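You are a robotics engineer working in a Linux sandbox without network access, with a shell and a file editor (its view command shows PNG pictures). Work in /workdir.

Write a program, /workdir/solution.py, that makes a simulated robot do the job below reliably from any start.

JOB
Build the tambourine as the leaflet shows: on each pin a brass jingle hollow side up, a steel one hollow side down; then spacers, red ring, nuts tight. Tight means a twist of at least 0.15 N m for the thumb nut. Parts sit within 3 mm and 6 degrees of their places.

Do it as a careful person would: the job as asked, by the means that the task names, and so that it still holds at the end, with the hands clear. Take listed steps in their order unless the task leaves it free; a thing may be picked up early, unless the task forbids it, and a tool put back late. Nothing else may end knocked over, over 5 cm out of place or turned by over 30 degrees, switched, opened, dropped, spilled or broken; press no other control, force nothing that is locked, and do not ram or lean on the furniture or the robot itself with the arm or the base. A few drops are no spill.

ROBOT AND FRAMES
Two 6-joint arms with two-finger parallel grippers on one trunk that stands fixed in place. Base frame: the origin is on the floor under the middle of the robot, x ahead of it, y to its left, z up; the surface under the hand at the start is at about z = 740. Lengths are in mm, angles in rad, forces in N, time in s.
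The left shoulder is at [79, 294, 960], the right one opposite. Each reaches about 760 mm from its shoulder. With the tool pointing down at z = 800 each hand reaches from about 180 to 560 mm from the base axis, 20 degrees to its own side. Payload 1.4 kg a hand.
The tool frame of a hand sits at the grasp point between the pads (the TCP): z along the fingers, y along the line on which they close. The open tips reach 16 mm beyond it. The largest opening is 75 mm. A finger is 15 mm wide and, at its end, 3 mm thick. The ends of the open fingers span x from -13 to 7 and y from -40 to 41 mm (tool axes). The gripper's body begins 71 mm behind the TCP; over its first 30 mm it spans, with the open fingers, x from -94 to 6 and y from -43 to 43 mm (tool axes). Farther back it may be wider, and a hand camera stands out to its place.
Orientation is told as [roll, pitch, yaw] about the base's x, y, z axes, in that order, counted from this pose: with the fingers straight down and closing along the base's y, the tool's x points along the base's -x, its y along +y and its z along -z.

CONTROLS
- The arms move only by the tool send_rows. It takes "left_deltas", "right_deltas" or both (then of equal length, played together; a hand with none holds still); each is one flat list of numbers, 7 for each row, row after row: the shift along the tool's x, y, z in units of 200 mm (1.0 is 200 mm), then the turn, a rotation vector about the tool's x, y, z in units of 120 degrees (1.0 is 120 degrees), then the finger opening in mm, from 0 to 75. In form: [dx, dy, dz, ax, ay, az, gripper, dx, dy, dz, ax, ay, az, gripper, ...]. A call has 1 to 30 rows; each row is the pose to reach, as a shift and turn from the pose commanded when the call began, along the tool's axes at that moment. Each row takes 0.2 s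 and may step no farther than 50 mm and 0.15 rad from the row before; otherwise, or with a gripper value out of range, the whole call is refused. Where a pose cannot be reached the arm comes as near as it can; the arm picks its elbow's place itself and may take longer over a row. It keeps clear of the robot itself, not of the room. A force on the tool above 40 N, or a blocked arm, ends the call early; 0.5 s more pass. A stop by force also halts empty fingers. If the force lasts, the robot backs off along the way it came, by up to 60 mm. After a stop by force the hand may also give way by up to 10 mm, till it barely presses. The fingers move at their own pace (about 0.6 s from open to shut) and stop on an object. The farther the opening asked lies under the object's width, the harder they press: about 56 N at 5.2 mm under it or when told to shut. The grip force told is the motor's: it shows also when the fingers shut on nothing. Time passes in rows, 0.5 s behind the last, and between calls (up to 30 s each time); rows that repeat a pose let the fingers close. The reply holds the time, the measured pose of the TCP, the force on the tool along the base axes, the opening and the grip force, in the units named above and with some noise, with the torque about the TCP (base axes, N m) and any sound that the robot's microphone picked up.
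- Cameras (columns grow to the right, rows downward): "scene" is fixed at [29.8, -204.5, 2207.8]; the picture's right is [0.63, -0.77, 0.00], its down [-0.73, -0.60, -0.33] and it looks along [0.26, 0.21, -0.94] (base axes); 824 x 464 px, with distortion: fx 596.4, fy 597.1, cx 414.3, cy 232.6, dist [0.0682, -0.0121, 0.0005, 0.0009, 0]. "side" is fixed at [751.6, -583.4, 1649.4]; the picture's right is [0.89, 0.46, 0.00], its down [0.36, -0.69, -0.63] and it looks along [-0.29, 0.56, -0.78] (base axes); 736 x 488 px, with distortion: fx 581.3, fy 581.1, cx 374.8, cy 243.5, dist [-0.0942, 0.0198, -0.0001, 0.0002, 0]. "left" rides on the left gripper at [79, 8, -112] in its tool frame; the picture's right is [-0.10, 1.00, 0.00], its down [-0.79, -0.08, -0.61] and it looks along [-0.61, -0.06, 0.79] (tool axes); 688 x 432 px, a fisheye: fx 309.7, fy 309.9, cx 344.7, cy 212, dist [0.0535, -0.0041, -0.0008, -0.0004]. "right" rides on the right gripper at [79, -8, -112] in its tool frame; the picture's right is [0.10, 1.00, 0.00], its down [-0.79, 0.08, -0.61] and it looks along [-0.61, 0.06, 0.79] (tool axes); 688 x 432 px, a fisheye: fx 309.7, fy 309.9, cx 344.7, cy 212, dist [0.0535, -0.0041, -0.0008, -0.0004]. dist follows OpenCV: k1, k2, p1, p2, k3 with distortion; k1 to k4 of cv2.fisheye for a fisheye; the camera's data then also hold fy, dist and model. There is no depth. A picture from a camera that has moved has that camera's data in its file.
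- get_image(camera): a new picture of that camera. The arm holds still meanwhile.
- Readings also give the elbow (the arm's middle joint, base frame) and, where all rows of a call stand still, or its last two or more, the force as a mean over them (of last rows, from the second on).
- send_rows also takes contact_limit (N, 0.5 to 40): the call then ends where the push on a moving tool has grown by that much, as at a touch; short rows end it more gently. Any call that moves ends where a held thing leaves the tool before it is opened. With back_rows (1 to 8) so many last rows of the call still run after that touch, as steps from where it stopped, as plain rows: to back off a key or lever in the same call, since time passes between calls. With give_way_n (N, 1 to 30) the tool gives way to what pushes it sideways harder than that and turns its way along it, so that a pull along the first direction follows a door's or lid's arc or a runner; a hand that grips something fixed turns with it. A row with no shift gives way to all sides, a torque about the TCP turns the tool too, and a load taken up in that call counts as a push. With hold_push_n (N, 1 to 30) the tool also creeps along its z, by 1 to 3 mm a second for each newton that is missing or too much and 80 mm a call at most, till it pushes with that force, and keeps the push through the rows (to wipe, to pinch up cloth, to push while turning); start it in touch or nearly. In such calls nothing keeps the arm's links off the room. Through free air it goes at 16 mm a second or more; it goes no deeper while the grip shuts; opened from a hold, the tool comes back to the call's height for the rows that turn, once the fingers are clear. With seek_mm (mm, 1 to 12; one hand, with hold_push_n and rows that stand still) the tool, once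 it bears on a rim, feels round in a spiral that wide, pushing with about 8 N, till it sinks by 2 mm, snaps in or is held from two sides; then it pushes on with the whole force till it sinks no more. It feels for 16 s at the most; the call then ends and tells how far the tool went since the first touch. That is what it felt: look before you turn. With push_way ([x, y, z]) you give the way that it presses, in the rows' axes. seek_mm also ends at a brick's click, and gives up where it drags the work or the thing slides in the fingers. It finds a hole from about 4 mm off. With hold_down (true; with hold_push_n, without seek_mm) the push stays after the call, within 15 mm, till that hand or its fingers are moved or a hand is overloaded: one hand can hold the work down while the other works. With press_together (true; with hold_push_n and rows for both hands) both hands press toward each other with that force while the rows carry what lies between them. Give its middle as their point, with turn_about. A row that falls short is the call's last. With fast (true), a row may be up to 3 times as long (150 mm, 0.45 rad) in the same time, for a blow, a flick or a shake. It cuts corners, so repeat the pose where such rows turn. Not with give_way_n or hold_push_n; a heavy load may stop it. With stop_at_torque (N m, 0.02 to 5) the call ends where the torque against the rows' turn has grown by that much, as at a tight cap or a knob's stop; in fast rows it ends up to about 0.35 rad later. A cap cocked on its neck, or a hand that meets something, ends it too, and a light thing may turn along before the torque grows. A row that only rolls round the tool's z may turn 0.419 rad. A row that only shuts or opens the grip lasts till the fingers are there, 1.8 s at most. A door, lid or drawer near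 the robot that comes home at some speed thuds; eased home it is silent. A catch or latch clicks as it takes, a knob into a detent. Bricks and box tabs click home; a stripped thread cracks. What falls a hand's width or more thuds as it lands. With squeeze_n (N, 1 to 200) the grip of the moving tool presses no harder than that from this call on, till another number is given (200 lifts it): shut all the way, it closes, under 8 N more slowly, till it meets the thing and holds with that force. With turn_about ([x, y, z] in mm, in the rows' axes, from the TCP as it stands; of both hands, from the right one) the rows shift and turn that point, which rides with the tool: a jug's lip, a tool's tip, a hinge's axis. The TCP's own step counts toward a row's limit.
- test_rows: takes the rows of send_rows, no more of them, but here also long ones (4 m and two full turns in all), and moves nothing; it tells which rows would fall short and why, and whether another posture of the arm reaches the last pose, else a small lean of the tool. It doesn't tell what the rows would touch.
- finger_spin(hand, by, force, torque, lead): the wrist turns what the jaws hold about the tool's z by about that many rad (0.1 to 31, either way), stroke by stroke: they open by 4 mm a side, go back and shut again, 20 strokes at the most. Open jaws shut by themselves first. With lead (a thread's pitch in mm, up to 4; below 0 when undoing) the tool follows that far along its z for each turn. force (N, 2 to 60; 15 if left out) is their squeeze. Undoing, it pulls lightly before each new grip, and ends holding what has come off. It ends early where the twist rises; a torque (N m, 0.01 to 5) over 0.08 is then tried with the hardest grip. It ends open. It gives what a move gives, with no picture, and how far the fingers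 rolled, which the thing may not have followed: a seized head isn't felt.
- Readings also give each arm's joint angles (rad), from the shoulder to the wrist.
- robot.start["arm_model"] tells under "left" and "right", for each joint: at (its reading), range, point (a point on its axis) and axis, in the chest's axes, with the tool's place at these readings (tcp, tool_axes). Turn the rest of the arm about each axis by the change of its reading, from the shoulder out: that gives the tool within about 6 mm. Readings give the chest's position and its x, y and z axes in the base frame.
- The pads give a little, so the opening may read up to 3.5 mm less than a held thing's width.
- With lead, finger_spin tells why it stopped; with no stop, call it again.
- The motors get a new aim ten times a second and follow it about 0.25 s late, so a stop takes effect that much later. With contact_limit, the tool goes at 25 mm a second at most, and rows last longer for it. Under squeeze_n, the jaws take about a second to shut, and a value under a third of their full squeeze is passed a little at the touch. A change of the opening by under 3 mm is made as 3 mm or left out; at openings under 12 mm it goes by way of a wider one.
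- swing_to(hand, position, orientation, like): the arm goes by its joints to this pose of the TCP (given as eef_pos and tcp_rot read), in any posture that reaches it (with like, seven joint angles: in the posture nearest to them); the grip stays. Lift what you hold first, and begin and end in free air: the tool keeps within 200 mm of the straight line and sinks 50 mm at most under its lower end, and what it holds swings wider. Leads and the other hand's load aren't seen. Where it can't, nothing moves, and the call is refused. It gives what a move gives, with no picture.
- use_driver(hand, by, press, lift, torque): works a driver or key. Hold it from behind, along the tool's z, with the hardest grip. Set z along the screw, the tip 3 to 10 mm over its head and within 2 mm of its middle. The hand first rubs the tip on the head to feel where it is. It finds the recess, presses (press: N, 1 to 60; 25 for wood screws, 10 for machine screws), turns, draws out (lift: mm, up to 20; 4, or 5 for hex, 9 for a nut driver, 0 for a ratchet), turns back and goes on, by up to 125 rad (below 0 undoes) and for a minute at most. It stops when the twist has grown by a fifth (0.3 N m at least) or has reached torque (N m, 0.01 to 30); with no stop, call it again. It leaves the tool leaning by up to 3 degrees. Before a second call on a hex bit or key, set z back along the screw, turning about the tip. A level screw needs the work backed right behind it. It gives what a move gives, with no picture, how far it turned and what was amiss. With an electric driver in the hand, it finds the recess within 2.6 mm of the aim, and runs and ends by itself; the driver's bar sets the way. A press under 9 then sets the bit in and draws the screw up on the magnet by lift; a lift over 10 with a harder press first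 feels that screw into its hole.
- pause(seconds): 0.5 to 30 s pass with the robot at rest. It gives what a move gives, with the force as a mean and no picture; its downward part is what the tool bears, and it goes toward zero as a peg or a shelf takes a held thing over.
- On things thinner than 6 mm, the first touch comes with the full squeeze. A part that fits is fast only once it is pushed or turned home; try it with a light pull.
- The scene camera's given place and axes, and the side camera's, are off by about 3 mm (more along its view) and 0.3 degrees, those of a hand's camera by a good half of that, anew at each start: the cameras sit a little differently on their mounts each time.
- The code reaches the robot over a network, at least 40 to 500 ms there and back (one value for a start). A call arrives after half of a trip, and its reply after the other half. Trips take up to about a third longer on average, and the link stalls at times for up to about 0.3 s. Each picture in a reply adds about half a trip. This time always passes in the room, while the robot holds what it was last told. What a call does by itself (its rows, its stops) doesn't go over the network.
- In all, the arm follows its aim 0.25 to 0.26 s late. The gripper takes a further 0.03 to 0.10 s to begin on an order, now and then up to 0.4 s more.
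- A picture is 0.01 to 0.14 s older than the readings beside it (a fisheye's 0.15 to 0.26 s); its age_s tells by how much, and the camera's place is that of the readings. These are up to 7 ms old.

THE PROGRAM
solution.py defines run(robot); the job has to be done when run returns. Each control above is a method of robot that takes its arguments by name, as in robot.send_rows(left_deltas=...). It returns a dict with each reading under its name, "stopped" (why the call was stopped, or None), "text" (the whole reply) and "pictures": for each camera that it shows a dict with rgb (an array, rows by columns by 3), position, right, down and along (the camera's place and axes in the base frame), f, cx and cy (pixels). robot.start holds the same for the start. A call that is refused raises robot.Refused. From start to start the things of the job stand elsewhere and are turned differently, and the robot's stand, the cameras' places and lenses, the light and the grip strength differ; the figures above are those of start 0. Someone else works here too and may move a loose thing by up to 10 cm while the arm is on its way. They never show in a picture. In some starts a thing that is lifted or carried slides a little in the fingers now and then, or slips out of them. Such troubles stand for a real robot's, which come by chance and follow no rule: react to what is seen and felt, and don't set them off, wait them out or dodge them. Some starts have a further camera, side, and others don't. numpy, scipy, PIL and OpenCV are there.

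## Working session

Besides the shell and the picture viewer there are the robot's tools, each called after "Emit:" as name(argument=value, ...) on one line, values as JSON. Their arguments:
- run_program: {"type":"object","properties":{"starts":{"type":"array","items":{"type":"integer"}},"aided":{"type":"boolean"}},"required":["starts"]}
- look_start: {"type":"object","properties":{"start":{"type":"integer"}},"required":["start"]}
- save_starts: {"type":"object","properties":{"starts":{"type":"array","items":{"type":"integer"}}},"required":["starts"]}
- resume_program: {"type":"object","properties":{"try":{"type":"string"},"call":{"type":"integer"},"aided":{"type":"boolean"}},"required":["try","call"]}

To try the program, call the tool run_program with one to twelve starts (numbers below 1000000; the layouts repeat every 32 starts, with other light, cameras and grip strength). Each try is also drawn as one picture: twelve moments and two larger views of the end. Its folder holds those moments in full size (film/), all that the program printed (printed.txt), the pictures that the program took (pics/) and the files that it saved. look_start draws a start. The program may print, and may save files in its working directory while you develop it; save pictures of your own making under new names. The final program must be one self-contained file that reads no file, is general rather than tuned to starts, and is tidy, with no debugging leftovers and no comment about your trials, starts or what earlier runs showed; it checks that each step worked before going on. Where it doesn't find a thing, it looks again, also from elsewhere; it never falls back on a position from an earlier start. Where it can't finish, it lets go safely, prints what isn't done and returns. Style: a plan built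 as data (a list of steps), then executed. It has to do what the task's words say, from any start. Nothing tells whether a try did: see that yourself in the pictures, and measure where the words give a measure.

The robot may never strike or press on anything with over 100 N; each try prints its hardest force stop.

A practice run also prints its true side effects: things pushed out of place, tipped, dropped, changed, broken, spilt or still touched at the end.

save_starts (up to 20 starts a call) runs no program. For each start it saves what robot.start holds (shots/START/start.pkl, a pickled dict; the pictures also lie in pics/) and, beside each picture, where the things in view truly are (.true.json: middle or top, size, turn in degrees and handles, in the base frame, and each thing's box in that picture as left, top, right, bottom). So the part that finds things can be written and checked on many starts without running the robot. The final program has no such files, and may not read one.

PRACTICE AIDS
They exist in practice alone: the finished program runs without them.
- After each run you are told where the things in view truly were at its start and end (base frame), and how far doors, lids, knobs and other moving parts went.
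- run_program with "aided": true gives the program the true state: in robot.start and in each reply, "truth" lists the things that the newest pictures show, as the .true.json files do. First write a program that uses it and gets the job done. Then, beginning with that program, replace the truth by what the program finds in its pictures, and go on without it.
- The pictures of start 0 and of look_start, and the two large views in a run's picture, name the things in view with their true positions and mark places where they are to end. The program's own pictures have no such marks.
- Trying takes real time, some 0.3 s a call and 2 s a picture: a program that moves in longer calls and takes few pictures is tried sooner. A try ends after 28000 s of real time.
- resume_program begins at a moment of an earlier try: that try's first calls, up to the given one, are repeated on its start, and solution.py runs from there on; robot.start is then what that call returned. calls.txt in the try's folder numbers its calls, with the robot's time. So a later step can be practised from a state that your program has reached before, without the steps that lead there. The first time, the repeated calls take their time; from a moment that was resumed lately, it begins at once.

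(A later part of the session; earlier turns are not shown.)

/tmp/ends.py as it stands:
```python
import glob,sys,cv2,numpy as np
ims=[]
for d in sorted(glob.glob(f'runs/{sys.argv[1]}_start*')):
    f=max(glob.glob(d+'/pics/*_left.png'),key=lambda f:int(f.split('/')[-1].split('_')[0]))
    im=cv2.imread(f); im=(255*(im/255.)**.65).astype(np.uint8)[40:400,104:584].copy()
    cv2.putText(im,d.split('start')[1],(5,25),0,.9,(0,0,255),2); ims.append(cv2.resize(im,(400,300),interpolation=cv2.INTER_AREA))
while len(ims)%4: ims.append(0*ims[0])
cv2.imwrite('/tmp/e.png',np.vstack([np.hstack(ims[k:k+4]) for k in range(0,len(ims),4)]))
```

Emit:
run_program(starts=[155,160,131,132,137,138,139,143,157,166,167,218])

```text
start 155: the program ran to its end; ended at 1816 s after 865 calls; force stops 0; side effects: none; picture: runs/056_start155/film.png
truly, at the start (base frame, mm): pin ring middle [496.0, 115.0, 763.0], turned -78.0 degrees; top ring middle [578.0, 356.0, 745.0], turned -91.0 degrees; brass jingle middle [423.0, -80.0, 761.0], turned -87.0 degrees; steel jingle middle [579.0, -70.0, 761.0], turned -87.0 degrees; brass jingle middle [427.0, -158.0, 761.0], turned -87.0 degrees; steel jingle middle [583.0, -148.0, 761.0], turned -87.0 degrees; brass jingle middle [432.0, -235.0, 761.0], turned -87.0 degrees; steel jingle middle [588.0, -226.0, 761.0], turned -87.0 degrees; brass jingle middle [501.0, -75.0, 761.0], turned -87.0 degrees; steel jingle middle [656.0, -66.0, 761.0], turned -87.0 degrees; brass jingle middle [505.0, -153.0, 761.0], turned -87.0 degrees; steel jingle middle [661.0, -144.0, 761.0], turned -87.0 degrees; brass jingle middle [510.0, -231.0, 761.0], turned -87.0 degrees; steel jingle middle [666.0, -221.0, 761.0], turned -87.0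 degrees; spacer middle [647.0, 131.0, 748.0], turned 5.0 degrees; spacer middle [340.0, 54.0, 748.0], turned -177.0 degrees
truly, at the end (base frame, mm): pin ring middle [341.0, 54.0, 763.0], turned -81.0 degrees; top ring middle [341.0, 54.0, 773.0], turned -81.0 degrees; brass jingle middle [254.0, 71.0, 755.0], turned -23.0 degrees; steel jingle middle [254.0, 70.0, 760.0], turned 38.0 degrees; brass jingle middle [342.0, 141.0, 755.0], turned -10.0 degrees; steel jingle middle [342.0, 141.0, 760.0], turned -118.0 degrees; brass jingle middle [398.0, 120.0, 755.0], turned -10.0 degrees; steel jingle middle [398.0, 120.0, 760.0], turned -89.0 degrees; brass jingle middle [416.0, 8.0, 755.0], turned -9.0 degrees; steel jingle middle [416.0, 8.0, 760.0], turned -3.0 degrees; brass jingle middle [369.0, -30.0, 755.0], turned 110.0 degrees; steel jingle middle [369.0, -30.0, 760.0], turned -169.0 degrees; brass jingle middle [264.0, 10.0, 755.0], turned 155.0 degrees; steel jingle middle [264.0, 10.0, 760.0], turned -133.0 degrees; spacer middle [309.0, -28.0, 760.0], turned 52.0 degrees; spacer middle [286.0, 122.0, 760.0], turned 125.0 degrees
the tambourine is built

start 160: the program ran to its end; ended at 1829 s after 848 calls; force stops 0; side effects: none; picture: runs/056_start160/film.png
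truly, at the start (base frame, mm): pin ring middle [399.0, 109.0, 763.0], turned -120.0 degrees; top ring middle [689.0, 389.0, 745.0], turned -73.0 degrees; brass jingle middle [337.0, -104.0, 761.0], turned -88.0 degrees; steel jingle middle [493.0, -99.0, 761.0], turned -88.0 degrees; brass jingle middle [339.0, -182.0, 761.0], turned -88.0 degrees; steel jingle middle [495.0, -177.0, 761.0], turned -88.0 degrees; brass jingle middle [341.0, -259.0, 761.0], turned -88.0 degrees; steel jingle middle [497.0, -255.0, 761.0], turned -88.0 degrees; brass jingle middle [415.0, -101.0, 761.0], turned -88.0 degrees; steel jingle middle [571.0, -97.0, 761.0], turned -88.0 degrees; brass jingle middle [417.0, -179.0, 761.0], turned -88.0 degrees; steel jingle middle [573.0, -175.0, 761.0], turned -88.0 degrees; brass jingle middle [419.0, -257.0, 761.0], turned -88.0 degrees; steel jingle middle [575.0, -253.0, 761.0], turned -88.0 degrees; spacer middle [245.0, 353.0, 748.0], turned -161.0 degrees; spacer middle [564.0, 167.0, 748.0], turned -102.0 degrees
truly, at the end (base frame, mm): pin ring middle [349.0, 49.0, 763.0], turned -80.0 degrees; top ring middle [348.0, 49.0, 773.0], turned -80.0 degrees; brass jingle middle [405.0, 116.0, 755.0], turned 151.0 degrees; steel jingle middle [262.0, 64.0, 760.0], turned 121.0 degrees; brass jingle middle [262.0, 64.0, 755.0], turned -155.0 degrees; steel jingle middle [348.0, 137.0, 760.0], turned -14.0 degrees; brass jingle middle [349.0, 137.0, 755.0], turned -109.0 degrees; steel jingle middle [405.0, 116.0, 760.0], turned -94.0 degrees; brass jingle middle [424.0, 5.0, 755.0], turned -18.0 degrees; steel jingle middle [424.0, 5.0, 760.0], turned -10.0 degrees; brass jingle middle [378.0, -34.0, 755.0], turned -158.0 degrees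; steel jingle middle [378.0, -34.0, 760.0], turned 6.0 degrees; brass jingle middle [272.0, 5.0, 755.0], turned -129.0 degrees; steel jingle middle [272.0, 5.0, 760.0], turned 12.0 degrees; spacer middle [436.0, 64.0, 760.0], turned 19.0 degrees; spacer middle [318.0, -34.0, 760.0], turned -54.0 degrees
the tambourine is built

start 131: the program ran to its end; ended at 2035 s after 828 calls; force stops 0; side effects: none; picture: runs/056_start131/film.png
truly, at the start (base frame, mm): pin ring middle [638.0, 25.0, 763.0], turned -167.0 degrees; top ring middle [557.0, 334.0, 745.0], turned -94.0 degrees; brass jingle middle [397.0, -148.0, 761.0], turned -92.0 degrees; steel jingle middle [553.0, -153.0, 761.0], turned -92.0 degrees; brass jingle middle [394.0, -226.0, 761.0], turned -92.0 degrees; steel jingle middle [550.0, -231.0, 761.0], turned -92.0 degrees; brass jingle middle [392.0, -304.0, 761.0], turned -92.0 degrees; steel jingle middle [548.0, -309.0, 761.0], turned -92.0 degrees; brass jingle middle [475.0, -151.0, 761.0], turned -92.0 degrees; steel jingle middle [631.0, -155.0, 761.0], turned -92.0 degrees; brass jingle middle [472.0, -229.0, 761.0], turned -92.0 degrees; steel jingle middle [628.0, -233.0, 761.0], turned -92.0 degrees; brass jingle middle [470.0, -307.0, 761.0], turned -92.0 degrees; steel jingle middle [626.0, -311.0, 761.0], turned -92.0 degrees; spacer middle [480.0, 162.0, 748.0], turned -149.0 degrees; spacer middle [483.0, -57.0, 748.0], turned -69.0 degrees
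truly, at the end (base frame, mm): pin ring middle [335.0, 45.0, 763.0], turned 157.0 degrees; top ring middle [335.0, 46.0, 773.0], turned -83.0 degrees; brass jingle middle [249.0, 65.0, 755.0], turned -13.0 degrees; steel jingle middle [249.0, 64.0, 760.0], turned -9.0 degrees; brass jingle middle [339.0, 133.0, 755.0], turned -152.0 degrees; steel jingle middle [339.0, 133.0, 760.0], turned -53.0 degrees; brass jingle middle [394.0, 110.0, 755.0], turned -93.0 degrees; steel jingle middle [394.0, 110.0, 760.0], turned -105.0 degrees; brass jingle middle [409.0, -3.0, 755.0], turned -10.0 degrees; steel jingle middle [408.0, -2.0, 760.0], turned -3.0 degrees; brass jingle middle [361.0, -39.0, 755.0], turned -158.0 degrees; steel jingle middle [360.0, -39.0, 760.0], turned 0.0 degrees; brass jingle middle [256.0, 5.0, 755.0], turned -131.0 degrees; steel jingle middle [256.0, 5.0, 760.0], turned 13.0 degrees; spacer middle [422.0, 56.0, 760.0], turned 105.0 degrees; spacer middle [282.0, 116.0, 760.0], turned -127.0 degrees
move the pin ring within reach of both hands: the nut is not where it was seen
the tambourine is built

start 132: the program ran to its end; ended at 1740 s after 874 calls; force stops 0; side effects: none; picture: runs/056_start132/film.png
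truly, at the start (base frame, mm): pin ring middle [522.0, 24.0, 763.0], turned -92.0 degrees; top ring middle [572.0, 277.0, 745.0], turned -81.0 degrees; brass jingle middle [342.0, -173.0, 761.0], turned -92.0 degrees; steel jingle middle [498.0, -178.0, 761.0], turned -92.0 degrees; brass jingle middle [340.0, -251.0, 761.0], turned -92.0 degrees; steel jingle middle [496.0, -256.0, 761.0], turned -92.0 degrees; brass jingle middle [337.0, -329.0, 761.0], turned -92.0 degrees; steel jingle middle [493.0, -334.0, 761.0], turned -92.0 degrees; brass jingle middle [420.0, -175.0, 761.0], turned -92.0 degrees; steel jingle middle [576.0, -180.0, 761.0], turned -92.0 degrees; brass jingle middle [418.0, -253.0, 761.0], turned -92.0 degrees; steel jingle middle [574.0, -258.0, 761.0], turned -92.0 degrees; brass jingle middle [415.0, -331.0, 761.0], turned -92.0 degrees; steel jingle middle [571.0, -336.0, 761.0], turned -92.0 degrees; spacer middle [364.0, 61.0, 748.0], turned -10.0 degrees; spacer middle [348.0, -51.0, 748.0], turned 53.0 degrees
truly, at the end (base frame, mm): pin ring middle [330.0, 105.0, 763.0], turned -74.0 degrees; top ring middle [330.0, 104.0, 773.0], turned -74.0 degrees; brass jingle middle [242.0, 110.0, 755.0], turned -16.0 degrees; steel jingle middle [242.0, 111.0, 760.0], turned -33.0 degrees; brass jingle middle [320.0, 192.0, 755.0], turned 4.0 degrees; steel jingle middle [321.0, 191.0, 760.0], turned -3.0 degrees; brass jingle middle [379.0, 177.0, 755.0], turned -67.0 degrees; steel jingle middle [379.0, 177.0, 760.0], turned -72.0 degrees; brass jingle middle [410.0, 69.0, 755.0], turned -154.0 degrees; steel jingle middle [411.0, 69.0, 760.0], turned 6.0 degrees; brass jingle middle [369.0, 25.0, 755.0], turned 60.0 degrees;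 steel jingle middle [369.0, 25.0, 760.0], turned 54.0 degrees; brass jingle middle [259.0, 53.0, 755.0], turned -127.0 degrees; steel jingle middle [259.0, 53.0, 760.0], turned 28.0 degrees; spacer middle [415.0, 129.0, 760.0], turned -96.0 degrees; spacer middle [267.0, 166.0, 760.0], turned 80.0 degrees
the tambourine is built

start 137: the program ran to its end; ended at 1709 s after 809 calls; force stops 0; side effects: none; picture: runs/056_start137/film.png
truly, at the start (base frame, mm): pin ring middle [501.0, 57.0, 763.0], turned 70.0 degrees; top ring middle [530.0, 453.0, 745.0], turned 58.0 degrees; brass jingle middle [357.0, -144.0, 761.0], turned -92.0 degrees; steel jingle middle [513.0, -149.0, 761.0], turned -92.0 degrees; brass jingle middle [354.0, -222.0, 761.0], turned -92.0 degrees; steel jingle middle [510.0, -227.0, 761.0], turned -92.0 degrees; brass jingle middle [352.0, -300.0, 761.0], turned -92.0 degrees; steel jingle middle [508.0, -305.0, 761.0], turned -92.0 degrees; brass jingle middle [435.0, -147.0, 761.0], turned -92.0 degrees; steel jingle middle [591.0, -152.0, 761.0], turned -92.0 degrees; brass jingle middle [432.0, -225.0, 761.0], turned -92.0 degrees; steel jingle middle [588.0, -230.0, 761.0], turned -92.0 degrees; brass jingle middle [430.0, -302.0, 761.0], turned -92.0 degrees; steel jingle middle [586.0, -308.0, 761.0], turned -92.0 degrees; spacer middle [603.0, 275.0, 748.0], turned -51.0 degrees; spacer middle [332.0, 138.0, 748.0], turned 15.0 degrees
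truly, at the end (base frame, mm): pin ring middle [350.0, 52.0, 763.0], turned 40.0 degrees; top ring middle [350.0, 52.0, 773.0], turned 40.0 degrees; brass jingle middle [264.0, 68.0, 755.0], turned -82.0 degrees; steel jingle middle [264.0, 68.0, 760.0], turned -57.0 degrees; brass jingle middle [351.0, 140.0, 755.0], turned -153.0 degrees; steel jingle middle [351.0, 139.0, 760.0], turned -145.0 degrees; brass jingle middle [407.0, 118.0, 755.0], turned 9.0 degrees; steel jingle middle [407.0, 119.0, 760.0], turned -101.0 degrees; brass jingle middle [426.0, 7.0, 755.0], turned -17.0 degrees; steel jingle middle [425.0, 7.0, 760.0], turned -11.0 degrees; brass jingle middle [379.0, -32.0, 755.0], turned -159.0 degrees; steel jingle middle [379.0, -31.0, 760.0], turned 6.0 degrees; brass jingle middle [273.0, 8.0, 755.0], turned -127.0 degrees; steel jingle middle [273.0, 8.0, 760.0], turned 22.0 degrees; spacer middle [319.0, -31.0, 760.0], turned -24.0 degrees; spacer middle [437.0, 66.0, 760.0], turned -88.0 degrees
put a steel jingle on pin 4: the steel jingle does not show between the fingers
the tambourine is built

start 138: the program ran to its end; ended at 1746 s after 844 calls; force stops 0; side effects: none; picture: runs/056_start138/film.png
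truly, at the start (base frame, mm): pin ring middle [548.0, 149.0, 763.0], turned -94.0 degrees; top ring middle [676.0, 505.0, 745.0], turned -156.0 degrees; brass jingle middle [378.0, -28.0, 761.0], turned -102.0 degrees; steel jingle middle [530.0, -60.0, 761.0], turned -102.0 degrees; brass jingle middle [362.0, -104.0, 761.0], turned -102.0 degrees; steel jingle middle [514.0, -136.0, 761.0], turned -102.0 degrees; brass jingle middle [346.0, -181.0, 761.0], turned -102.0 degrees; steel jingle middle [498.0, -213.0, 761.0], turned -102.0 degrees; brass jingle middle [454.0, -44.0, 761.0], turned -102.0 degrees; steel jingle middle [607.0, -76.0, 761.0], turned -102.0 degrees; brass jingle middle [438.0, -120.0, 761.0], turned -102.0 degrees; steel jingle middle [591.0, -152.0, 761.0], turned -102.0 degrees; brass jingle middle [422.0, -197.0, 761.0], turned -102.0 degrees; steel jingle middle [575.0, -228.0, 761.0], turned -102.0 degrees; spacer middle [474.0, 498.0, 748.0], turned 12.0 degrees; spacer middle [497.0, 325.0, 748.0], turned -171.0 degrees
truly, at the end (base frame, mm): pin ring middle [349.0, 121.0, 763.0], turned -78.0 degrees; top ring middle [349.0, 121.0, 773.0], turned 161.0 degrees; brass jingle middle [403.0, 190.0, 755.0], turned -141.0 degrees; steel jingle middle [273.0, 75.0, 760.0], turned -19.0 degrees; steel jingle middle [346.0, 208.0, 760.0], turned -88.0 degrees; brass jingle middle [261.0, 134.0, 755.0], turned -97.0 degrees; steel jingle middle [403.0, 190.0, 760.0], turned -101.0 degrees; brass jingle middle [425.0, 79.0, 755.0], turned -34.0 degrees; steel jingle middle [425.0, 79.0, 760.0], turned -26.0 degrees; brass jingle middle [380.0, 39.0, 755.0], turned 26.0 degrees; steel jingle middle [380.0, 39.0, 760.0], turned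 35.0 degrees; brass jingle middle [273.0, 75.0, 755.0], turned -142.0 degrees; steel jingle middle [262.0, 134.0, 760.0], turned 54.0 degrees; spacer middle [320.0, 38.0, 760.0], turned -41.0 degrees; spacer middle [291.0, 187.0, 760.0], turned 95.0 degrees; spacer middle [435.0, 139.0, 760.0], turned -116.0 degrees
the tambourine is built

start 139: the program ran to its end; ended at 1799 s after 870 calls; force stops 0; side effects: none; picture: runs/056_start139/film.png
truly, at the start (base frame, mm): pin ring middle [551.0, 22.0, 763.0], turned 156.0 degrees; top ring middle [589.0, 294.0, 745.0], turned 88.0 degrees; brass jingle middle [406.0, -185.0, 761.0], turned -104.0 degrees; steel jingle middle [557.0, -224.0, 761.0], turned -104.0 degrees; brass jingle middle [386.0, -261.0, 761.0], turned -104.0 degrees; steel jingle middle [538.0, -300.0, 761.0], turned -104.0 degrees; brass jingle middle [367.0, -337.0, 761.0], turned -104.0 degrees; steel jingle middle [518.0, -375.0, 761.0], turned -104.0 degrees; brass jingle middle [481.0, -205.0, 761.0], turned -104.0 degrees; steel jingle middle [632.0, -243.0, 761.0], turned -104.0 degrees; brass jingle middle [462.0, -280.0, 761.0], turned -104.0 degrees; steel jingle middle [613.0, -319.0, 761.0], turned -104.0 degrees; brass jingle middle [443.0, -356.0, 761.0], turned -104.0 degrees; steel jingle middle [594.0, -394.0, 761.0], turned -104.0 degrees; spacer middle [357.0, 145.0, 748.0], turned -49.0 degrees; spacer middle [297.0, 155.0, 748.0], turned -118.0 degrees
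truly, at the end (base frame, mm): pin ring middle [330.0, 47.0, 763.0], turned 164.0 degrees; top ring middle [330.0, 47.0, 773.0], turned 44.0 degrees; brass jingle middle [242.0, 56.0, 755.0], turned -25.0 degrees; steel jingle middle [242.0, 56.0, 760.0], turned 83.0 degrees; brass jingle middle [323.0, 134.0, 755.0], turned -149.0 degrees; steel jingle middle [324.0, 134.0, 760.0], turned 163.0 degrees; brass jingle middle [381.0, 118.0, 755.0], turned 15.0 degrees; steel jingle middle [381.0, 118.0, 760.0], turned -91.0 degrees; brass jingle middle [409.0, 8.0, 755.0], turned -13.0 degrees; steel jingle middle [409.0, 8.0, 760.0], turned -8.0 degrees; brass jingle middle [366.0, -34.0, 755.0], turned -162.0 degrees; steel jingle middle [365.0, -34.0, 760.0], turned 8.0 degrees; brass jingle middle [257.0, -3.0, 755.0], turned -150.0 degrees; steel jingle middle [257.0, -3.0, 760.0], turned 14.0 degrees; spacer middle [269.0, 110.0, 760.0], turned -137.0 degrees; spacer middle [415.0, 68.0, 760.0], turned -163.0 degrees
the tambourine is built

start 143: the program ran to its end; ended at 1895 s after 940 calls; force stops 0; side effects: none; picture: runs/056_start143/film.png
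truly, at the start (base frame, mm): pin ring middle [498.0, 22.0, 763.0], turned -104.0 degrees; top ring middle [480.0, 291.0, 745.0], turned -90.0 degrees; brass jingle middle [338.0, -187.0, 761.0], turned -90.0 degrees; steel jingle middle [494.0, -185.0, 761.0], turned -90.0 degrees; brass jingle middle [338.0, -265.0, 761.0], turned -90.0 degrees; steel jingle middle [494.0, -263.0, 761.0], turned -90.0 degrees; brass jingle middle [339.0, -343.0, 761.0], turned -90.0 degrees; steel jingle middle [495.0, -341.0, 761.0], turned -90.0 degrees; brass jingle middle [416.0, -186.0, 761.0], turned -90.0 degrees; steel jingle middle [572.0, -185.0, 761.0], turned -90.0 degrees; brass jingle middle [416.0, -264.0, 761.0], turned -90.0 degrees; steel jingle middle [572.0, -263.0, 761.0], turned -90.0 degrees; brass jingle middle [417.0, -342.0, 761.0], turned -90.0 degrees; steel jingle middle [573.0, -341.0, 761.0], turned -90.0 degrees; spacer middle [626.0, 169.0, 748.0], turned 129.0 degrees; spacer middle [608.0, 350.0, 748.0], turned 138.0 degrees
truly, at the end (base frame, mm): pin ring middle [343.0, 38.0, 763.0], turned -79.0 degrees; top ring middle [343.0, 38.0, 773.0], turned -79.0 degrees; brass jingle middle [257.0, 52.0, 755.0], turned -9.0 degrees; steel jingle middle [256.0, 51.0, 760.0], turned -48.0 degrees; brass jingle middle [342.0, 125.0, 755.0], turned 9.0 degrees; steel jingle middle [342.0, 125.0, 760.0], turned -81.0 degrees; brass jingle middle [399.0, 106.0, 755.0], turned 71.0 degrees; steel jingle middle [399.0, 105.0, 760.0], turned -91.0 degrees; brass jingle middle [419.0, -6.0, 755.0], turned -9.0 degrees; steel jingle middle [419.0, -6.0, 760.0], turned -3.0 degrees; brass jingle middle [373.0, -45.0, 755.0], turned -151.0 degrees;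 steel jingle middle [267.0, -8.0, 760.0], turned 12.0 degrees; brass jingle middle [267.0, -7.0, 755.0], turned -145.0 degrees; steel jingle middle [373.0, -45.0, 760.0], turned 25.0 degrees; spacer middle [314.0, -46.0, 760.0], turned 162.0 degrees; spacer middle [287.0, 105.0, 760.0], turned 6.0 degrees
put a brass jingle on pin 1: the brass jingle is not on post 1
the tambourine is built

start 157: the program ran to its end; ended at 1986 s after 910 calls; force stops 0; side effects: none; picture: runs/056_start157/film.png
truly, at the start (base frame, mm): pin ring middle [565.0, 192.0, 763.0], turned 94.0 degrees; top ring middle [629.0, 458.0, 745.0], turned -101.0 degrees; brass jingle middle [354.0, 24.0, 761.0], turned -104.0 degrees; steel jingle middle [506.0, -14.0, 761.0], turned -104.0 degrees; brass jingle middle [335.0, -51.0, 761.0], turned -104.0 degrees; steel jingle middle [486.0, -90.0, 761.0], turned -104.0 degrees; brass jingle middle [316.0, -127.0, 761.0], turned -104.0 degrees; steel jingle middle [467.0, -165.0, 761.0], turned -104.0 degrees; brass jingle middle [430.0, 5.0, 761.0], turned -104.0 degrees; steel jingle middle [581.0, -33.0, 761.0], turned -104.0 degrees; brass jingle middle [411.0, -70.0, 761.0], turned -104.0 degrees; steel jingle middle [562.0, -109.0, 761.0], turned -104.0 degrees; brass jingle middle [391.0, -146.0, 761.0], turned -104.0 degrees; steel jingle middle [543.0, -185.0, 761.0], turned -104.0 degrees; spacer middle [485.0, 616.0, 748.0], turned -124.0 degrees; spacer middle [461.0, 576.0, 748.0], turned -96.0 degrees
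truly, at the end (base frame, mm): pin ring middle [350.0, 192.0, 763.0], turned 42.0 degrees; top ring middle [350.0, 192.0, 773.0], turned 42.0 degrees; steel jingle middle [403.0, 261.0, 760.0], turned -150.0 degrees; steel jingle middle [345.0, 280.0, 760.0], turned -142.0 degrees; brass jingle middle [275.0, 144.0, 755.0], turned -169.0 degrees; steel jingle middle [263.0, 203.0, 760.0], turned -22.0 degrees; steel jingle middle [428.0, 152.0, 760.0], turned -44.0 degrees; brass jingle middle [427.0, 151.0, 755.0], turned 23.0 degrees; steel jingle middle [383.0, 110.0, 760.0], turned -23.0 degrees; brass jingle middle [383.0, 110.0, 755.0], turned 27.0 degrees; steel jingle middle [275.0, 145.0, 760.0], turned 150.0 degrees; spacer middle [323.0, 108.0, 760.0], turned -29.0 degrees; thumb nut middle [290.0, 257.0, 786.0], turned -33.0 degrees; thumb nut middle [323.0, 108.0, 786.0], turned 106.0 degrees; thumb nut middle [436.0, 211.0, 786.0], turned -83.0 degrees
seat the red ring on the spacers: the red ring does not lie on the spacers
seat the red ring on the spacers: the red ring does not lie on the spacers
the tambourine is built

start 166: the program ran to its end; ended at 1744 s after 836 calls; force stops 0; side effects: none; picture: runs/056_start166/film.png
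truly, at the start (base frame, mm): pin ring middle [512.0, 142.0, 763.0], turned -95.0 degrees; top ring middle [576.0, 472.0, 745.0], turned 19.0 degrees; brass jingle middle [347.0, -57.0, 761.0], turned -93.0 degrees; steel jingle middle [503.0, -66.0, 761.0], turned -93.0 degrees; brass jingle middle [343.0, -134.0, 761.0], turned -93.0 degrees; steel jingle middle [498.0, -144.0, 761.0], turned -93.0 degrees; brass jingle middle [338.0, -212.0, 761.0], turned -93.0 degrees; steel jingle middle [494.0, -222.0, 761.0], turned -93.0 degrees; brass jingle middle [425.0, -61.0, 761.0], turned -93.0 degrees; steel jingle middle [581.0, -70.0, 761.0], turned -93.0 degrees; brass jingle middle [421.0, -139.0, 761.0], turned -93.0 degrees; steel jingle middle [576.0, -148.0, 761.0], turned -93.0 degrees; brass jingle middle [416.0, -217.0, 761.0], turned -93.0 degrees; steel jingle middle [572.0, -226.0, 761.0], turned -93.0 degrees; spacer middle [728.0, 64.0, 748.0], turned -96.0 degrees; spacer middle [375.0, 238.0, 748.0], turned 31.0 degrees
truly, at the end (base frame, mm): pin ring middle [341.0, 103.0, 763.0], turned -79.0 degrees; top ring middle [340.0, 104.0, 773.0], turned 161.0 degrees; steel jingle middle [254.0, 117.0, 760.0], turned -9.0 degrees; brass jingle middle [265.0, 57.0, 755.0], turned -170.0 degrees; steel jingle middle [340.0, 191.0, 760.0], turned -14.0 degrees; steel jingle middle [396.0, 172.0, 760.0], turned -98.0 degrees; steel jingle middle [418.0, 60.0, 760.0], turned -10.0 degrees; brass jingle middle [418.0, 60.0, 755.0], turned -34.0 degrees; steel jingle middle [372.0, 20.0, 760.0], turned -4.0 degrees; brass jingle middle [372.0, 21.0, 755.0], turned 36.0 degrees; steel jingle middle [265.0, 57.0, 760.0], turned 4.0 degrees; spacer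 middle [312.0, 20.0, 760.0], turned -43.0 degrees; spacer middle [427.0, 120.0, 760.0], turned -85.0 degrees; spacer middle [283.0, 170.0, 760.0], turned 169.0 degrees; thumb nut middle [283.0, 170.0, 786.0], turned -116.0 degrees; thumb nut middle [427.0, 120.0, 786.0], turned -34.0 degrees
put the red ring on: the left hand stopped: stopped in row 5 (left hand): the held thing left the tool; the commanded pose is now the measured one
the tambourine is built

start 167: the program ran to its end; ended at 1840 s after 828 calls; force stops 0; side effects: none; picture: runs/056_start167/film.png
truly, at the start (base frame, mm): pin ring middle [514.0, 117.0, 763.0], turned 152.0 degrees; top ring middle [669.0, 435.0, 745.0], turned 101.0 degrees; brass jingle middle [400.0, -180.0, 761.0], turned -82.0 degrees; steel jingle middle [555.0, -159.0, 761.0], turned -82.0 degrees; brass jingle middle [411.0, -257.0, 761.0], turned -82.0 degrees; steel jingle middle [565.0, -236.0, 761.0], turned -82.0 degrees; brass jingle middle [421.0, -334.0, 761.0], turned -82.0 degrees; steel jingle middle [576.0, -313.0, 761.0], turned -82.0 degrees; brass jingle middle [477.0, -169.0, 761.0], turned -82.0 degrees; steel jingle middle [632.0, -148.0, 761.0], turned -82.0 degrees; brass jingle middle [488.0, -247.0, 761.0], turned -82.0 degrees; steel jingle middle [643.0, -226.0, 761.0], turned -82.0 degrees; brass jingle middle [498.0, -324.0, 761.0], turned -82.0 degrees; steel jingle middle [653.0, -303.0, 761.0], turned -82.0 degrees; spacer middle [612.0, -49.0, 748.0], turned 174.0 degrees; spacer middle [438.0, 450.0, 748.0], turned 155.0 degrees
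truly, at the end (base frame, mm): pin ring middle [347.0, 35.0, 763.0], turned 159.0 degrees; top ring middle [347.0, 35.0, 773.0], turned 39.0 degrees; brass jingle middle [260.0, 51.0, 755.0], turned 1.0 degrees; steel jingle middle [348.0, 123.0, 760.0], turned -57.0 degrees; brass jingle middle [404.0, 101.0, 755.0], turned -151.0 degrees; steel jingle middle [404.0, 101.0, 760.0], turned -16.0 degrees; brass jingle middle [348.0, 122.0, 755.0], turned -115.0 degrees; steel jingle middle [260.0, 51.0, 760.0], turned 101.0 degrees; brass jingle middle [375.0, -48.0, 755.0], turned -161.0 degrees; steel jingle middle [375.0, -49.0, 760.0], turned 2.0 degrees; brass jingle middle [269.0, -7.0, 755.0], turned -122.0 degrees; steel jingle middle [269.0, -8.0, 760.0], turned 13.0 degrees; brass jingle middle [421.0, -11.0, 755.0], turned 22.0 degrees; steel jingle middle [421.0, -11.0, 760.0], turned 18.0 degrees; spacer middle [315.0, -47.0, 760.0], turned 6.0 degrees; spacer middle [291.0, 103.0, 760.0], turned 156.0 degrees
the tambourine is built

start 218: the program ran to its end; ended at 2748 s after 1168 calls; force stops 0; side effects: none; picture: runs/056_start218/film.png
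truly, at the start (base frame, mm): pin ring middle [555.0, 143.0, 763.0], turned -87.0 degrees; top ring middle [637.0, 404.0, 745.0], turned 77.0 degrees; brass jingle middle [410.0, -26.0, 761.0], turned -95.0 degrees; steel jingle middle [566.0, -39.0, 761.0], turned -95.0 degrees; brass jingle middle [404.0, -104.0, 761.0], turned -95.0 degrees; steel jingle middle [559.0, -117.0, 761.0], turned -95.0 degrees; brass jingle middle [398.0, -182.0, 761.0], turned -95.0 degrees; steel jingle middle [553.0, -195.0, 761.0], turned -95.0 degrees; brass jingle middle [488.0, -33.0, 761.0], turned -95.0 degrees; steel jingle middle [644.0, -46.0, 761.0], turned -95.0 degrees; brass jingle middle [482.0, -111.0, 761.0], turned -95.0 degrees; steel jingle middle [637.0, -123.0, 761.0], turned -95.0 degrees; brass jingle middle [475.0, -188.0, 761.0], turned -95.0 degrees; steel jingle middle [631.0, -201.0, 761.0], turned -95.0 degrees; spacer middle [404.0, 472.0, 748.0], turned 127.0 degrees; spacer middle [714.0, 203.0, 748.0], turned -44.0 degrees
truly, at the end (base frame, mm): pin ring middle [337.0, 130.0, 763.0], turned -79.0 degrees; top ring middle [337.0, 130.0, 773.0], turned 41.0 degrees; brass jingle middle [392.0, 199.0, 755.0], turned -64.0 degrees; steel jingle middle [250.0, 143.0, 760.0], turned 35.0 degrees; steel jingle middle [335.0, 217.0, 760.0], turned -100.0 degrees; brass jingle middle [249.0, 143.0, 755.0], turned -9.0 degrees; steel jingle middle [392.0, 198.0, 760.0], turned -80.0 degrees; brass jingle middle [413.0, 87.0, 755.0], turned -87.0 degrees; steel jingle middle [413.0, 87.0, 760.0], turned -82.0 degrees; brass jingle middle [367.0, 47.0, 755.0], turned -6.0 degrees; steel jingle middle [368.0, 47.0, 760.0], turned 30.0 degrees; brass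 jingle middle [261.0, 84.0, 755.0], turned -149.0 degrees; steel jingle middle [261.0, 84.0, 760.0], turned 8.0 degrees; spacer middle [423.0, 146.0, 760.0], turned -17.0 degrees; spacer middle [308.0, 46.0, 760.0], turned -12.0 degrees; spacer middle [279.0, 196.0, 760.0], turned 98.0 degrees
move the pin ring within reach of both hands: the left hand stopped: stopped in row 4 (left hand): the held thing left the tool; the commanded pose is now the measured one
put a steel jingle on pin 8: the fingers missed the steel jingle
put a steel jingle on pin 8: the fingers missed the steel jingle
put a steel jingle on pin 8: the fingers missed the steel jingle
put a steel jingle on pin 8: the fingers missed the steel jingle
put a steel jingle on pin 8: the fingers missed the steel jingle
put the red ring on: the left hand stopped: stopped in row 7 (left hand): the held thing left the tool; the commanded pose is now the measured one
screw a nut tight on stud 6: the left hand is held up on its way to [719. 583. 766.]
screw a nut tight on stud 6: the left hand stopped: stopped in row 6 (left hand): the held thing left the tool; the commanded pose is now the measured one
screw a nut tight on stud 6: the fingers missed the nut
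the tambourine is built
```

```bash
cd /workdir; md5sum solution.py runs/056_start218/solution.py; python /tmp/ends.py 056; ls runs/056_start218/film; python - <<'E'
import glob,cv2,numpy as np
ims=[]
for d in sorted(glob.glob('runs/056_start*')):
    f=sorted(glob.glob(d+'/film/*'))[-1]; im=cv2.imread(f)
    a=im.astype(int); red=((a[...,2]>1.7*a[...,1])&(a[...,2]>70)&(a[...,2]>1.7*a[...,0])).astype(np.uint8)
    n,lab,st,c=cv2.connectedComponentsWithStats(cv2.dilate(red,np.ones((3,3))))
    k=max(range(1,n),key=lambda k:st[k,4]*(st[k,1]>im.shape[0]*.35)*(st[k,0]<im.shape[1]*.7)); x,y=st[k,0]+st[k,2]//2,st[k,1]+st[k,3]//2; r=int(.85*st[k,2])
    crop=cv2.resize(im[max(y-r,0):y+r,max(x-r,0):x+r],(360,360),interpolation=cv2.INTER_CUBIC); crop=(255*(crop/255.)**.7).astype(np.uint8)
    cv2.putText(crop,d.split('start')[1],(5,25),0,.9,(0,0,255),2); ims.append(crop)
print(f,im.shape)
cv2.imwrite('/tmp/g.png',np.vstack([np.hstack(ims[k:k+4]) for k in range(0,12,4)]))
E
```

```text
4fa1e21a2540075e2f0541d8d8c18027  solution.py
4fa1e21a2540075e2f0541d8d8c18027  runs/056_start218/solution.py
00_0s.png
01_77s.png
02_194s.png
03_397s.png
04_778s.png
05_946s.png
06_1188s.png
07_1574s.png
08_2027s.png
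09_2190s.png
10_2460s.png
11_2748s.png
runs/056_start218/film/11_2748s.png (400, 640, 3)
```

View /tmp/e.png

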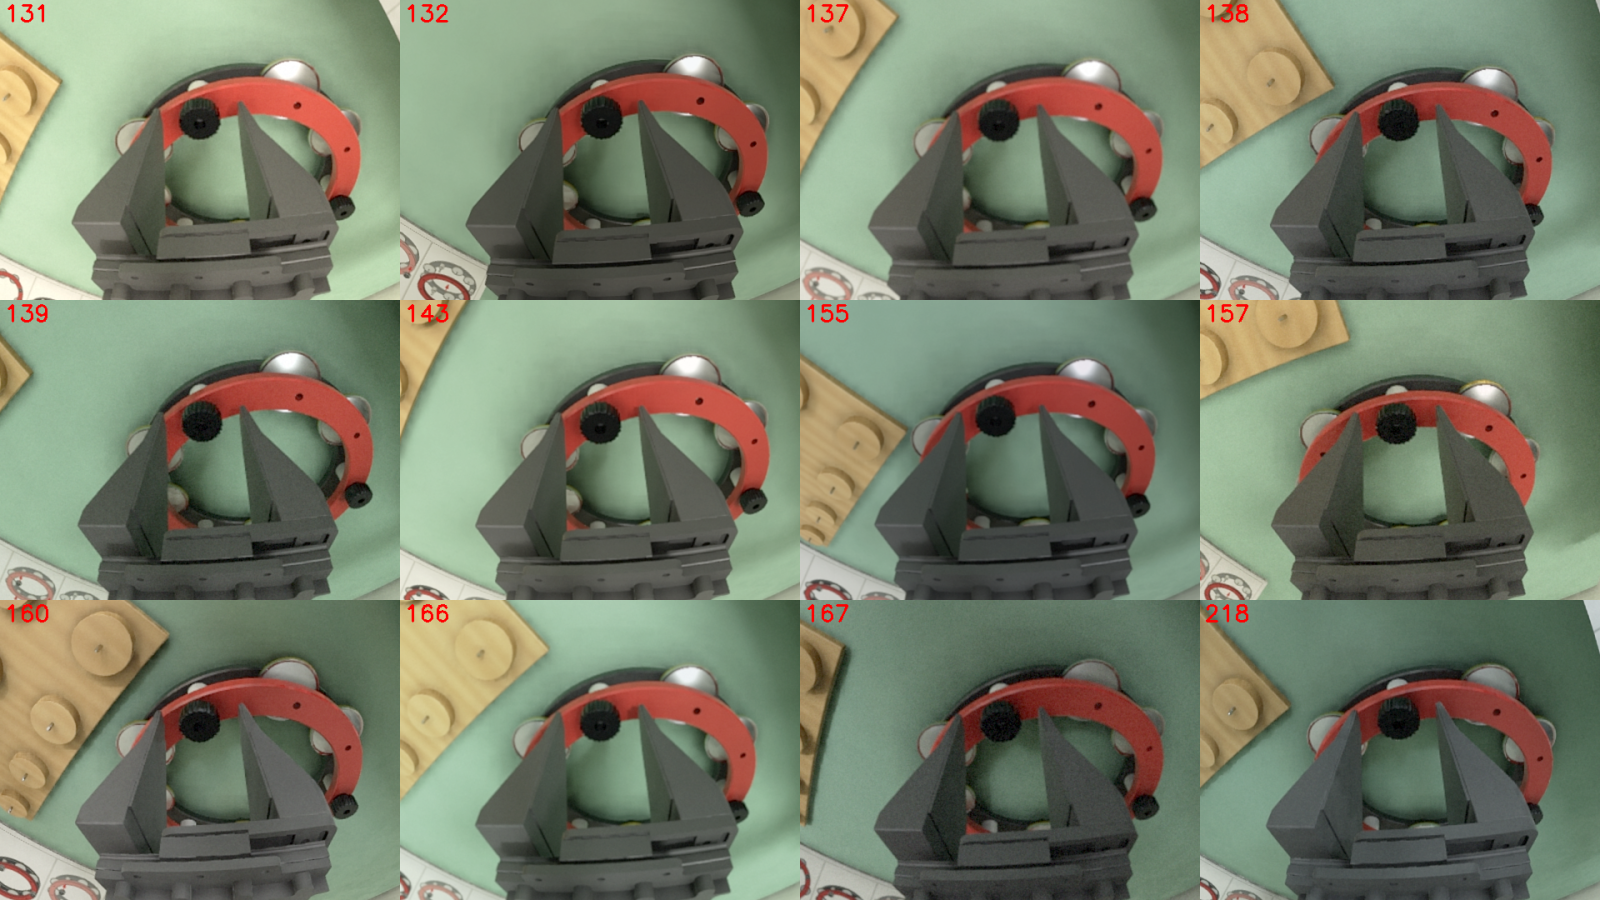

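View /tmp/g.png

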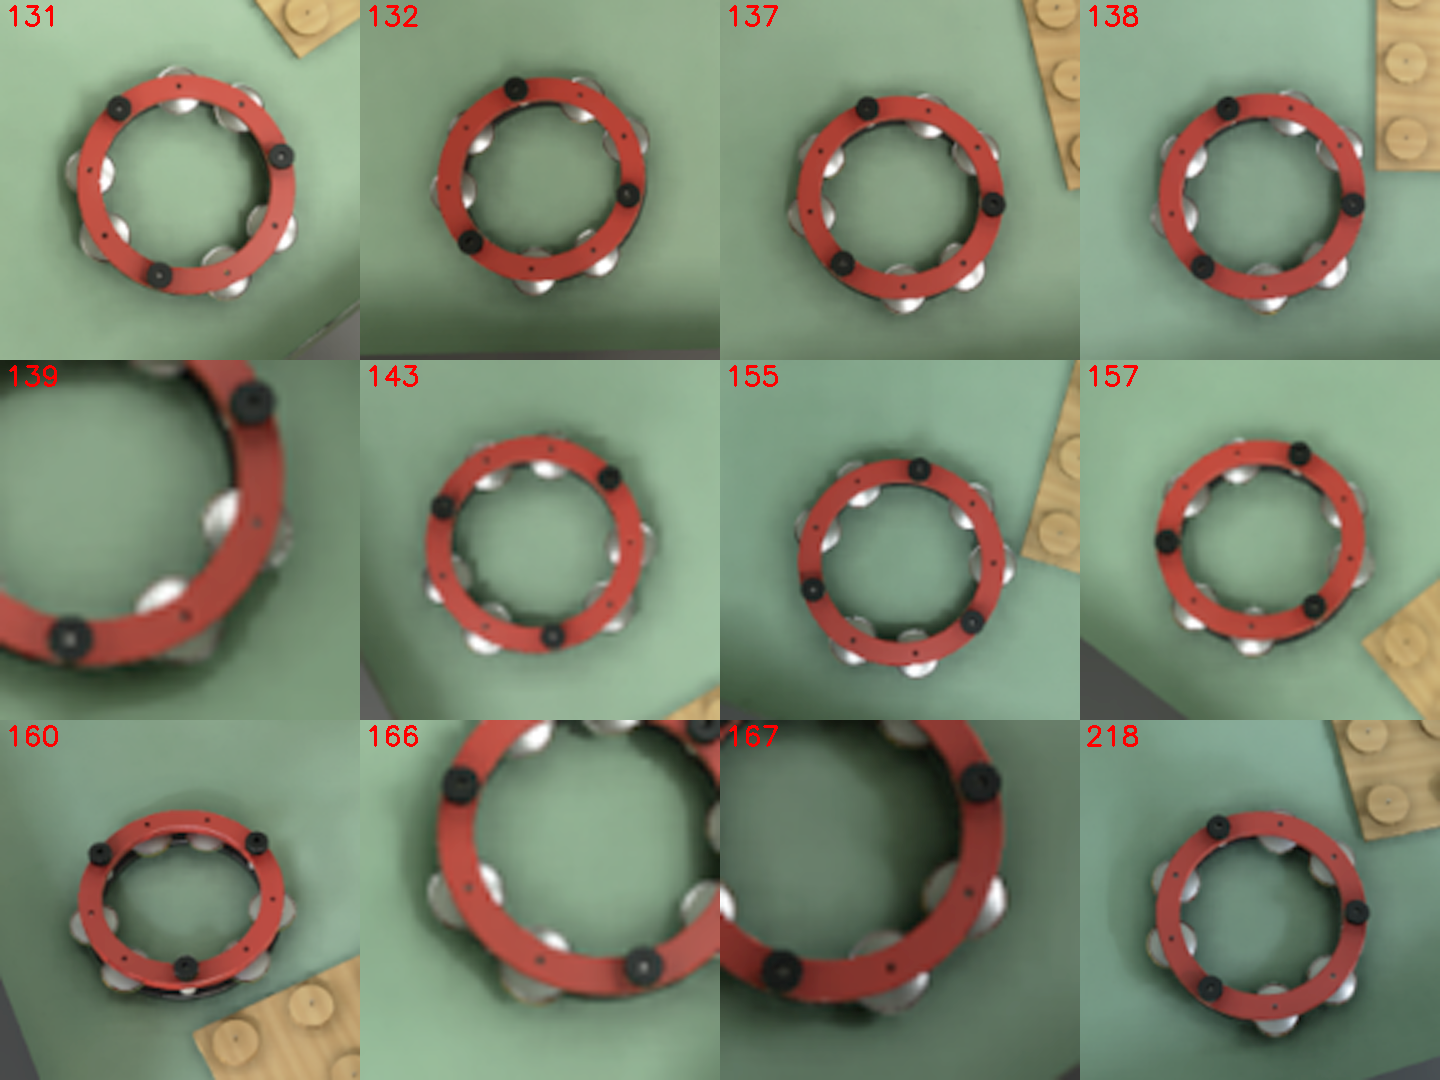

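```bash
cd /workdir && python - <<'E'
import glob,cv2,numpy as np
ims=[]
for s in (139,166,167,218,157,143):
    im=cv2.imread(sorted(glob.glob(f'runs/056_start{s}/film/*'))[-1]); im=cv2.resize((255*(im/255.)**.75).astype(np.uint8),(768,480),interpolation=cv2.INTER_CUBIC)
    cv2.putText(im,str(s),(5,25),0,.9,(0,0,255),2); ims.append(im)
cv2.imwrite('/tmp/g.png',np.vstack([np.hstack(ims[k:k+2]) for k in range(0,6,2)]))
E
cmp solution.py dev/final_056.py && sed -n 1,30p solution.py
```

```text
"""Builds a tambourine: brass and steel jingles on the pins, spacers on the studs, the red ring, and tight nuts.

The fixed cameras find the parts roughly; the hands' cameras measure them closely and, on the pin ring, calibrate
the arms. PLAN, at the end of the file, lists the steps. Each one checks its result and is tried again if it fails.
"""
import contextlib
import copy
import functools
import itertools
from collections import Counter, namedtuple

import cv2
import numpy as np
from scipy.optimize import least_squares
from scipy.spatial.transform import Rotation

# ---------------------------------------------------------------------------------------- geometry

UP = np.array([0.0, 0.0, 1.0])
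FINGERS_DOWN = np.diag([-1.0, 1.0, -1.0])
norm = np.linalg.norm


class Trouble(Exception):
    """A step did not come out as it should."""


def turn(vector):
    """Rotation matrix of a rotation vector."""
    return cv2.Rodrigues(np.asarray(vector, float))[0]
```

View /tmp/g.png

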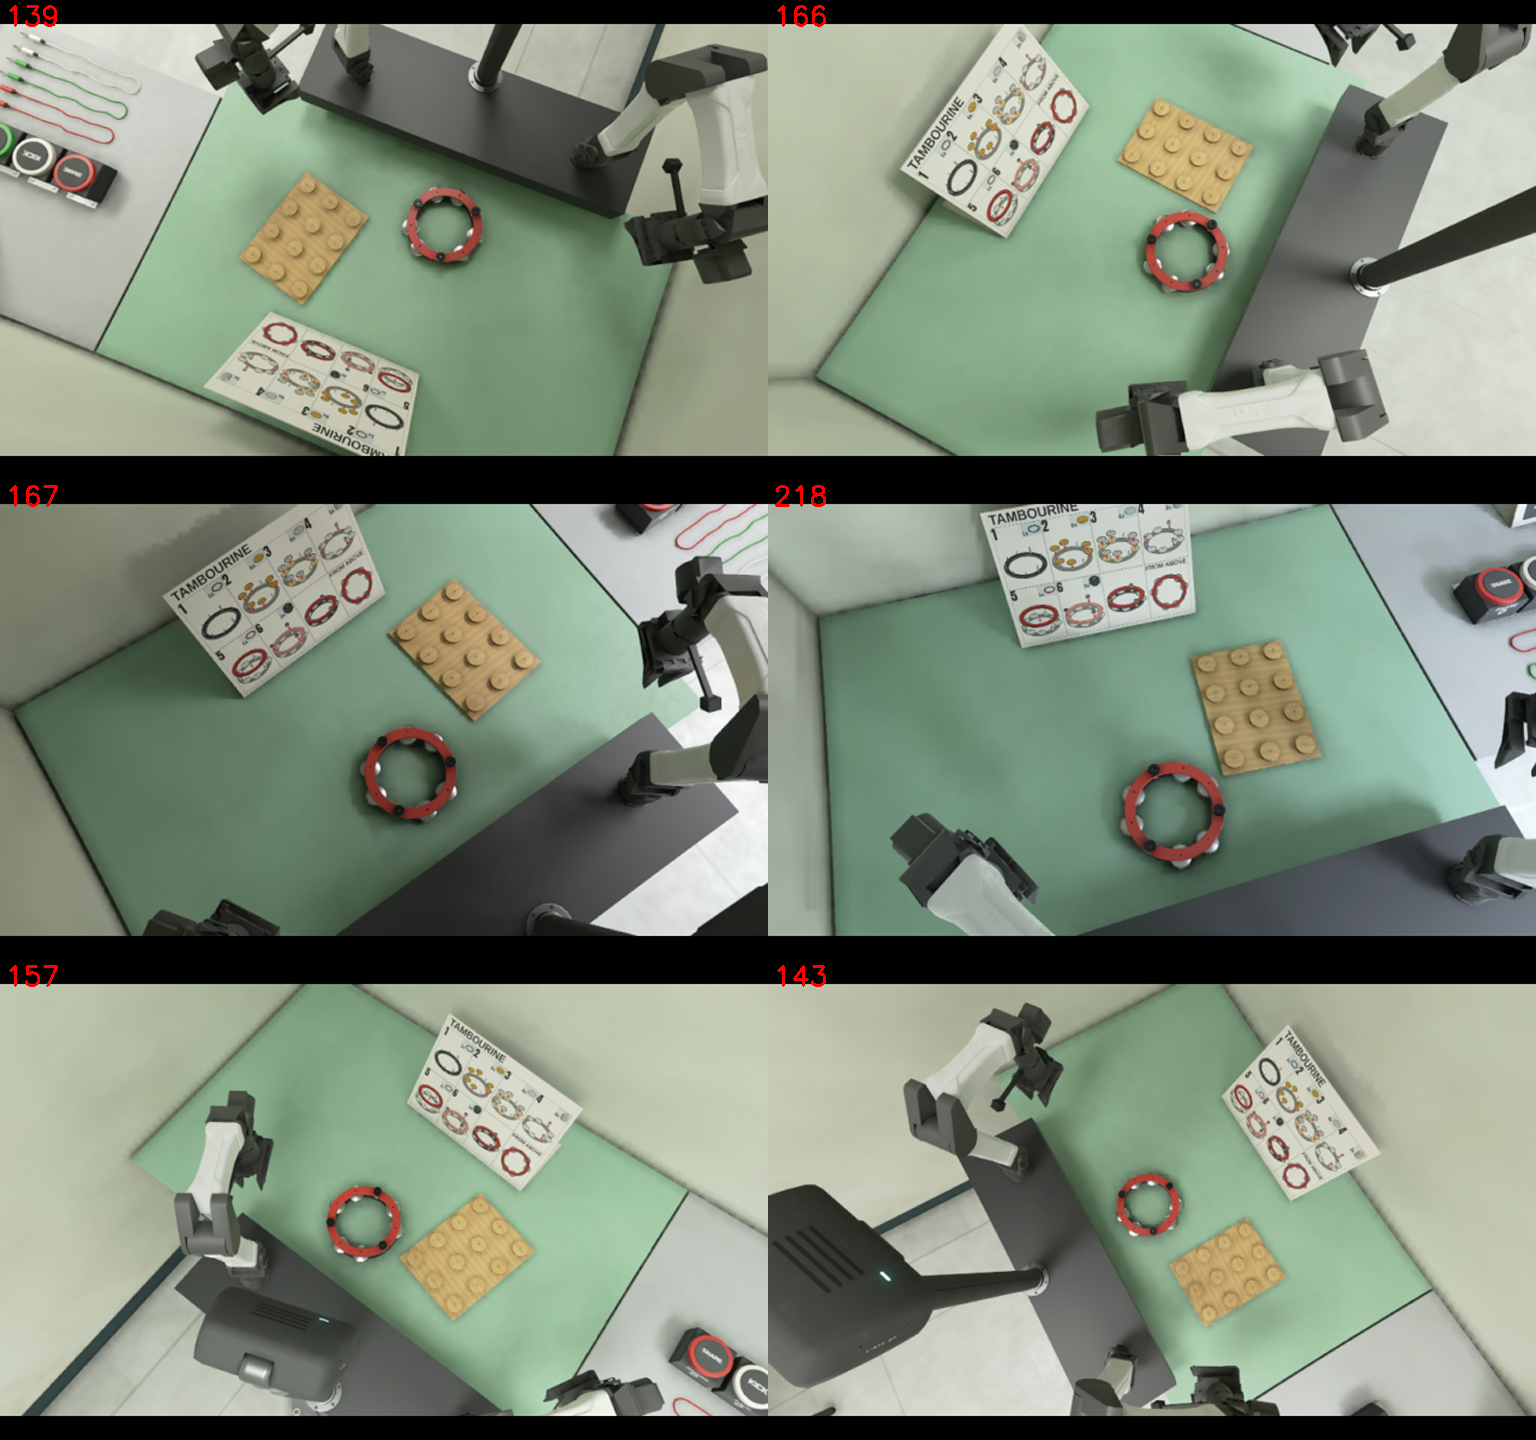

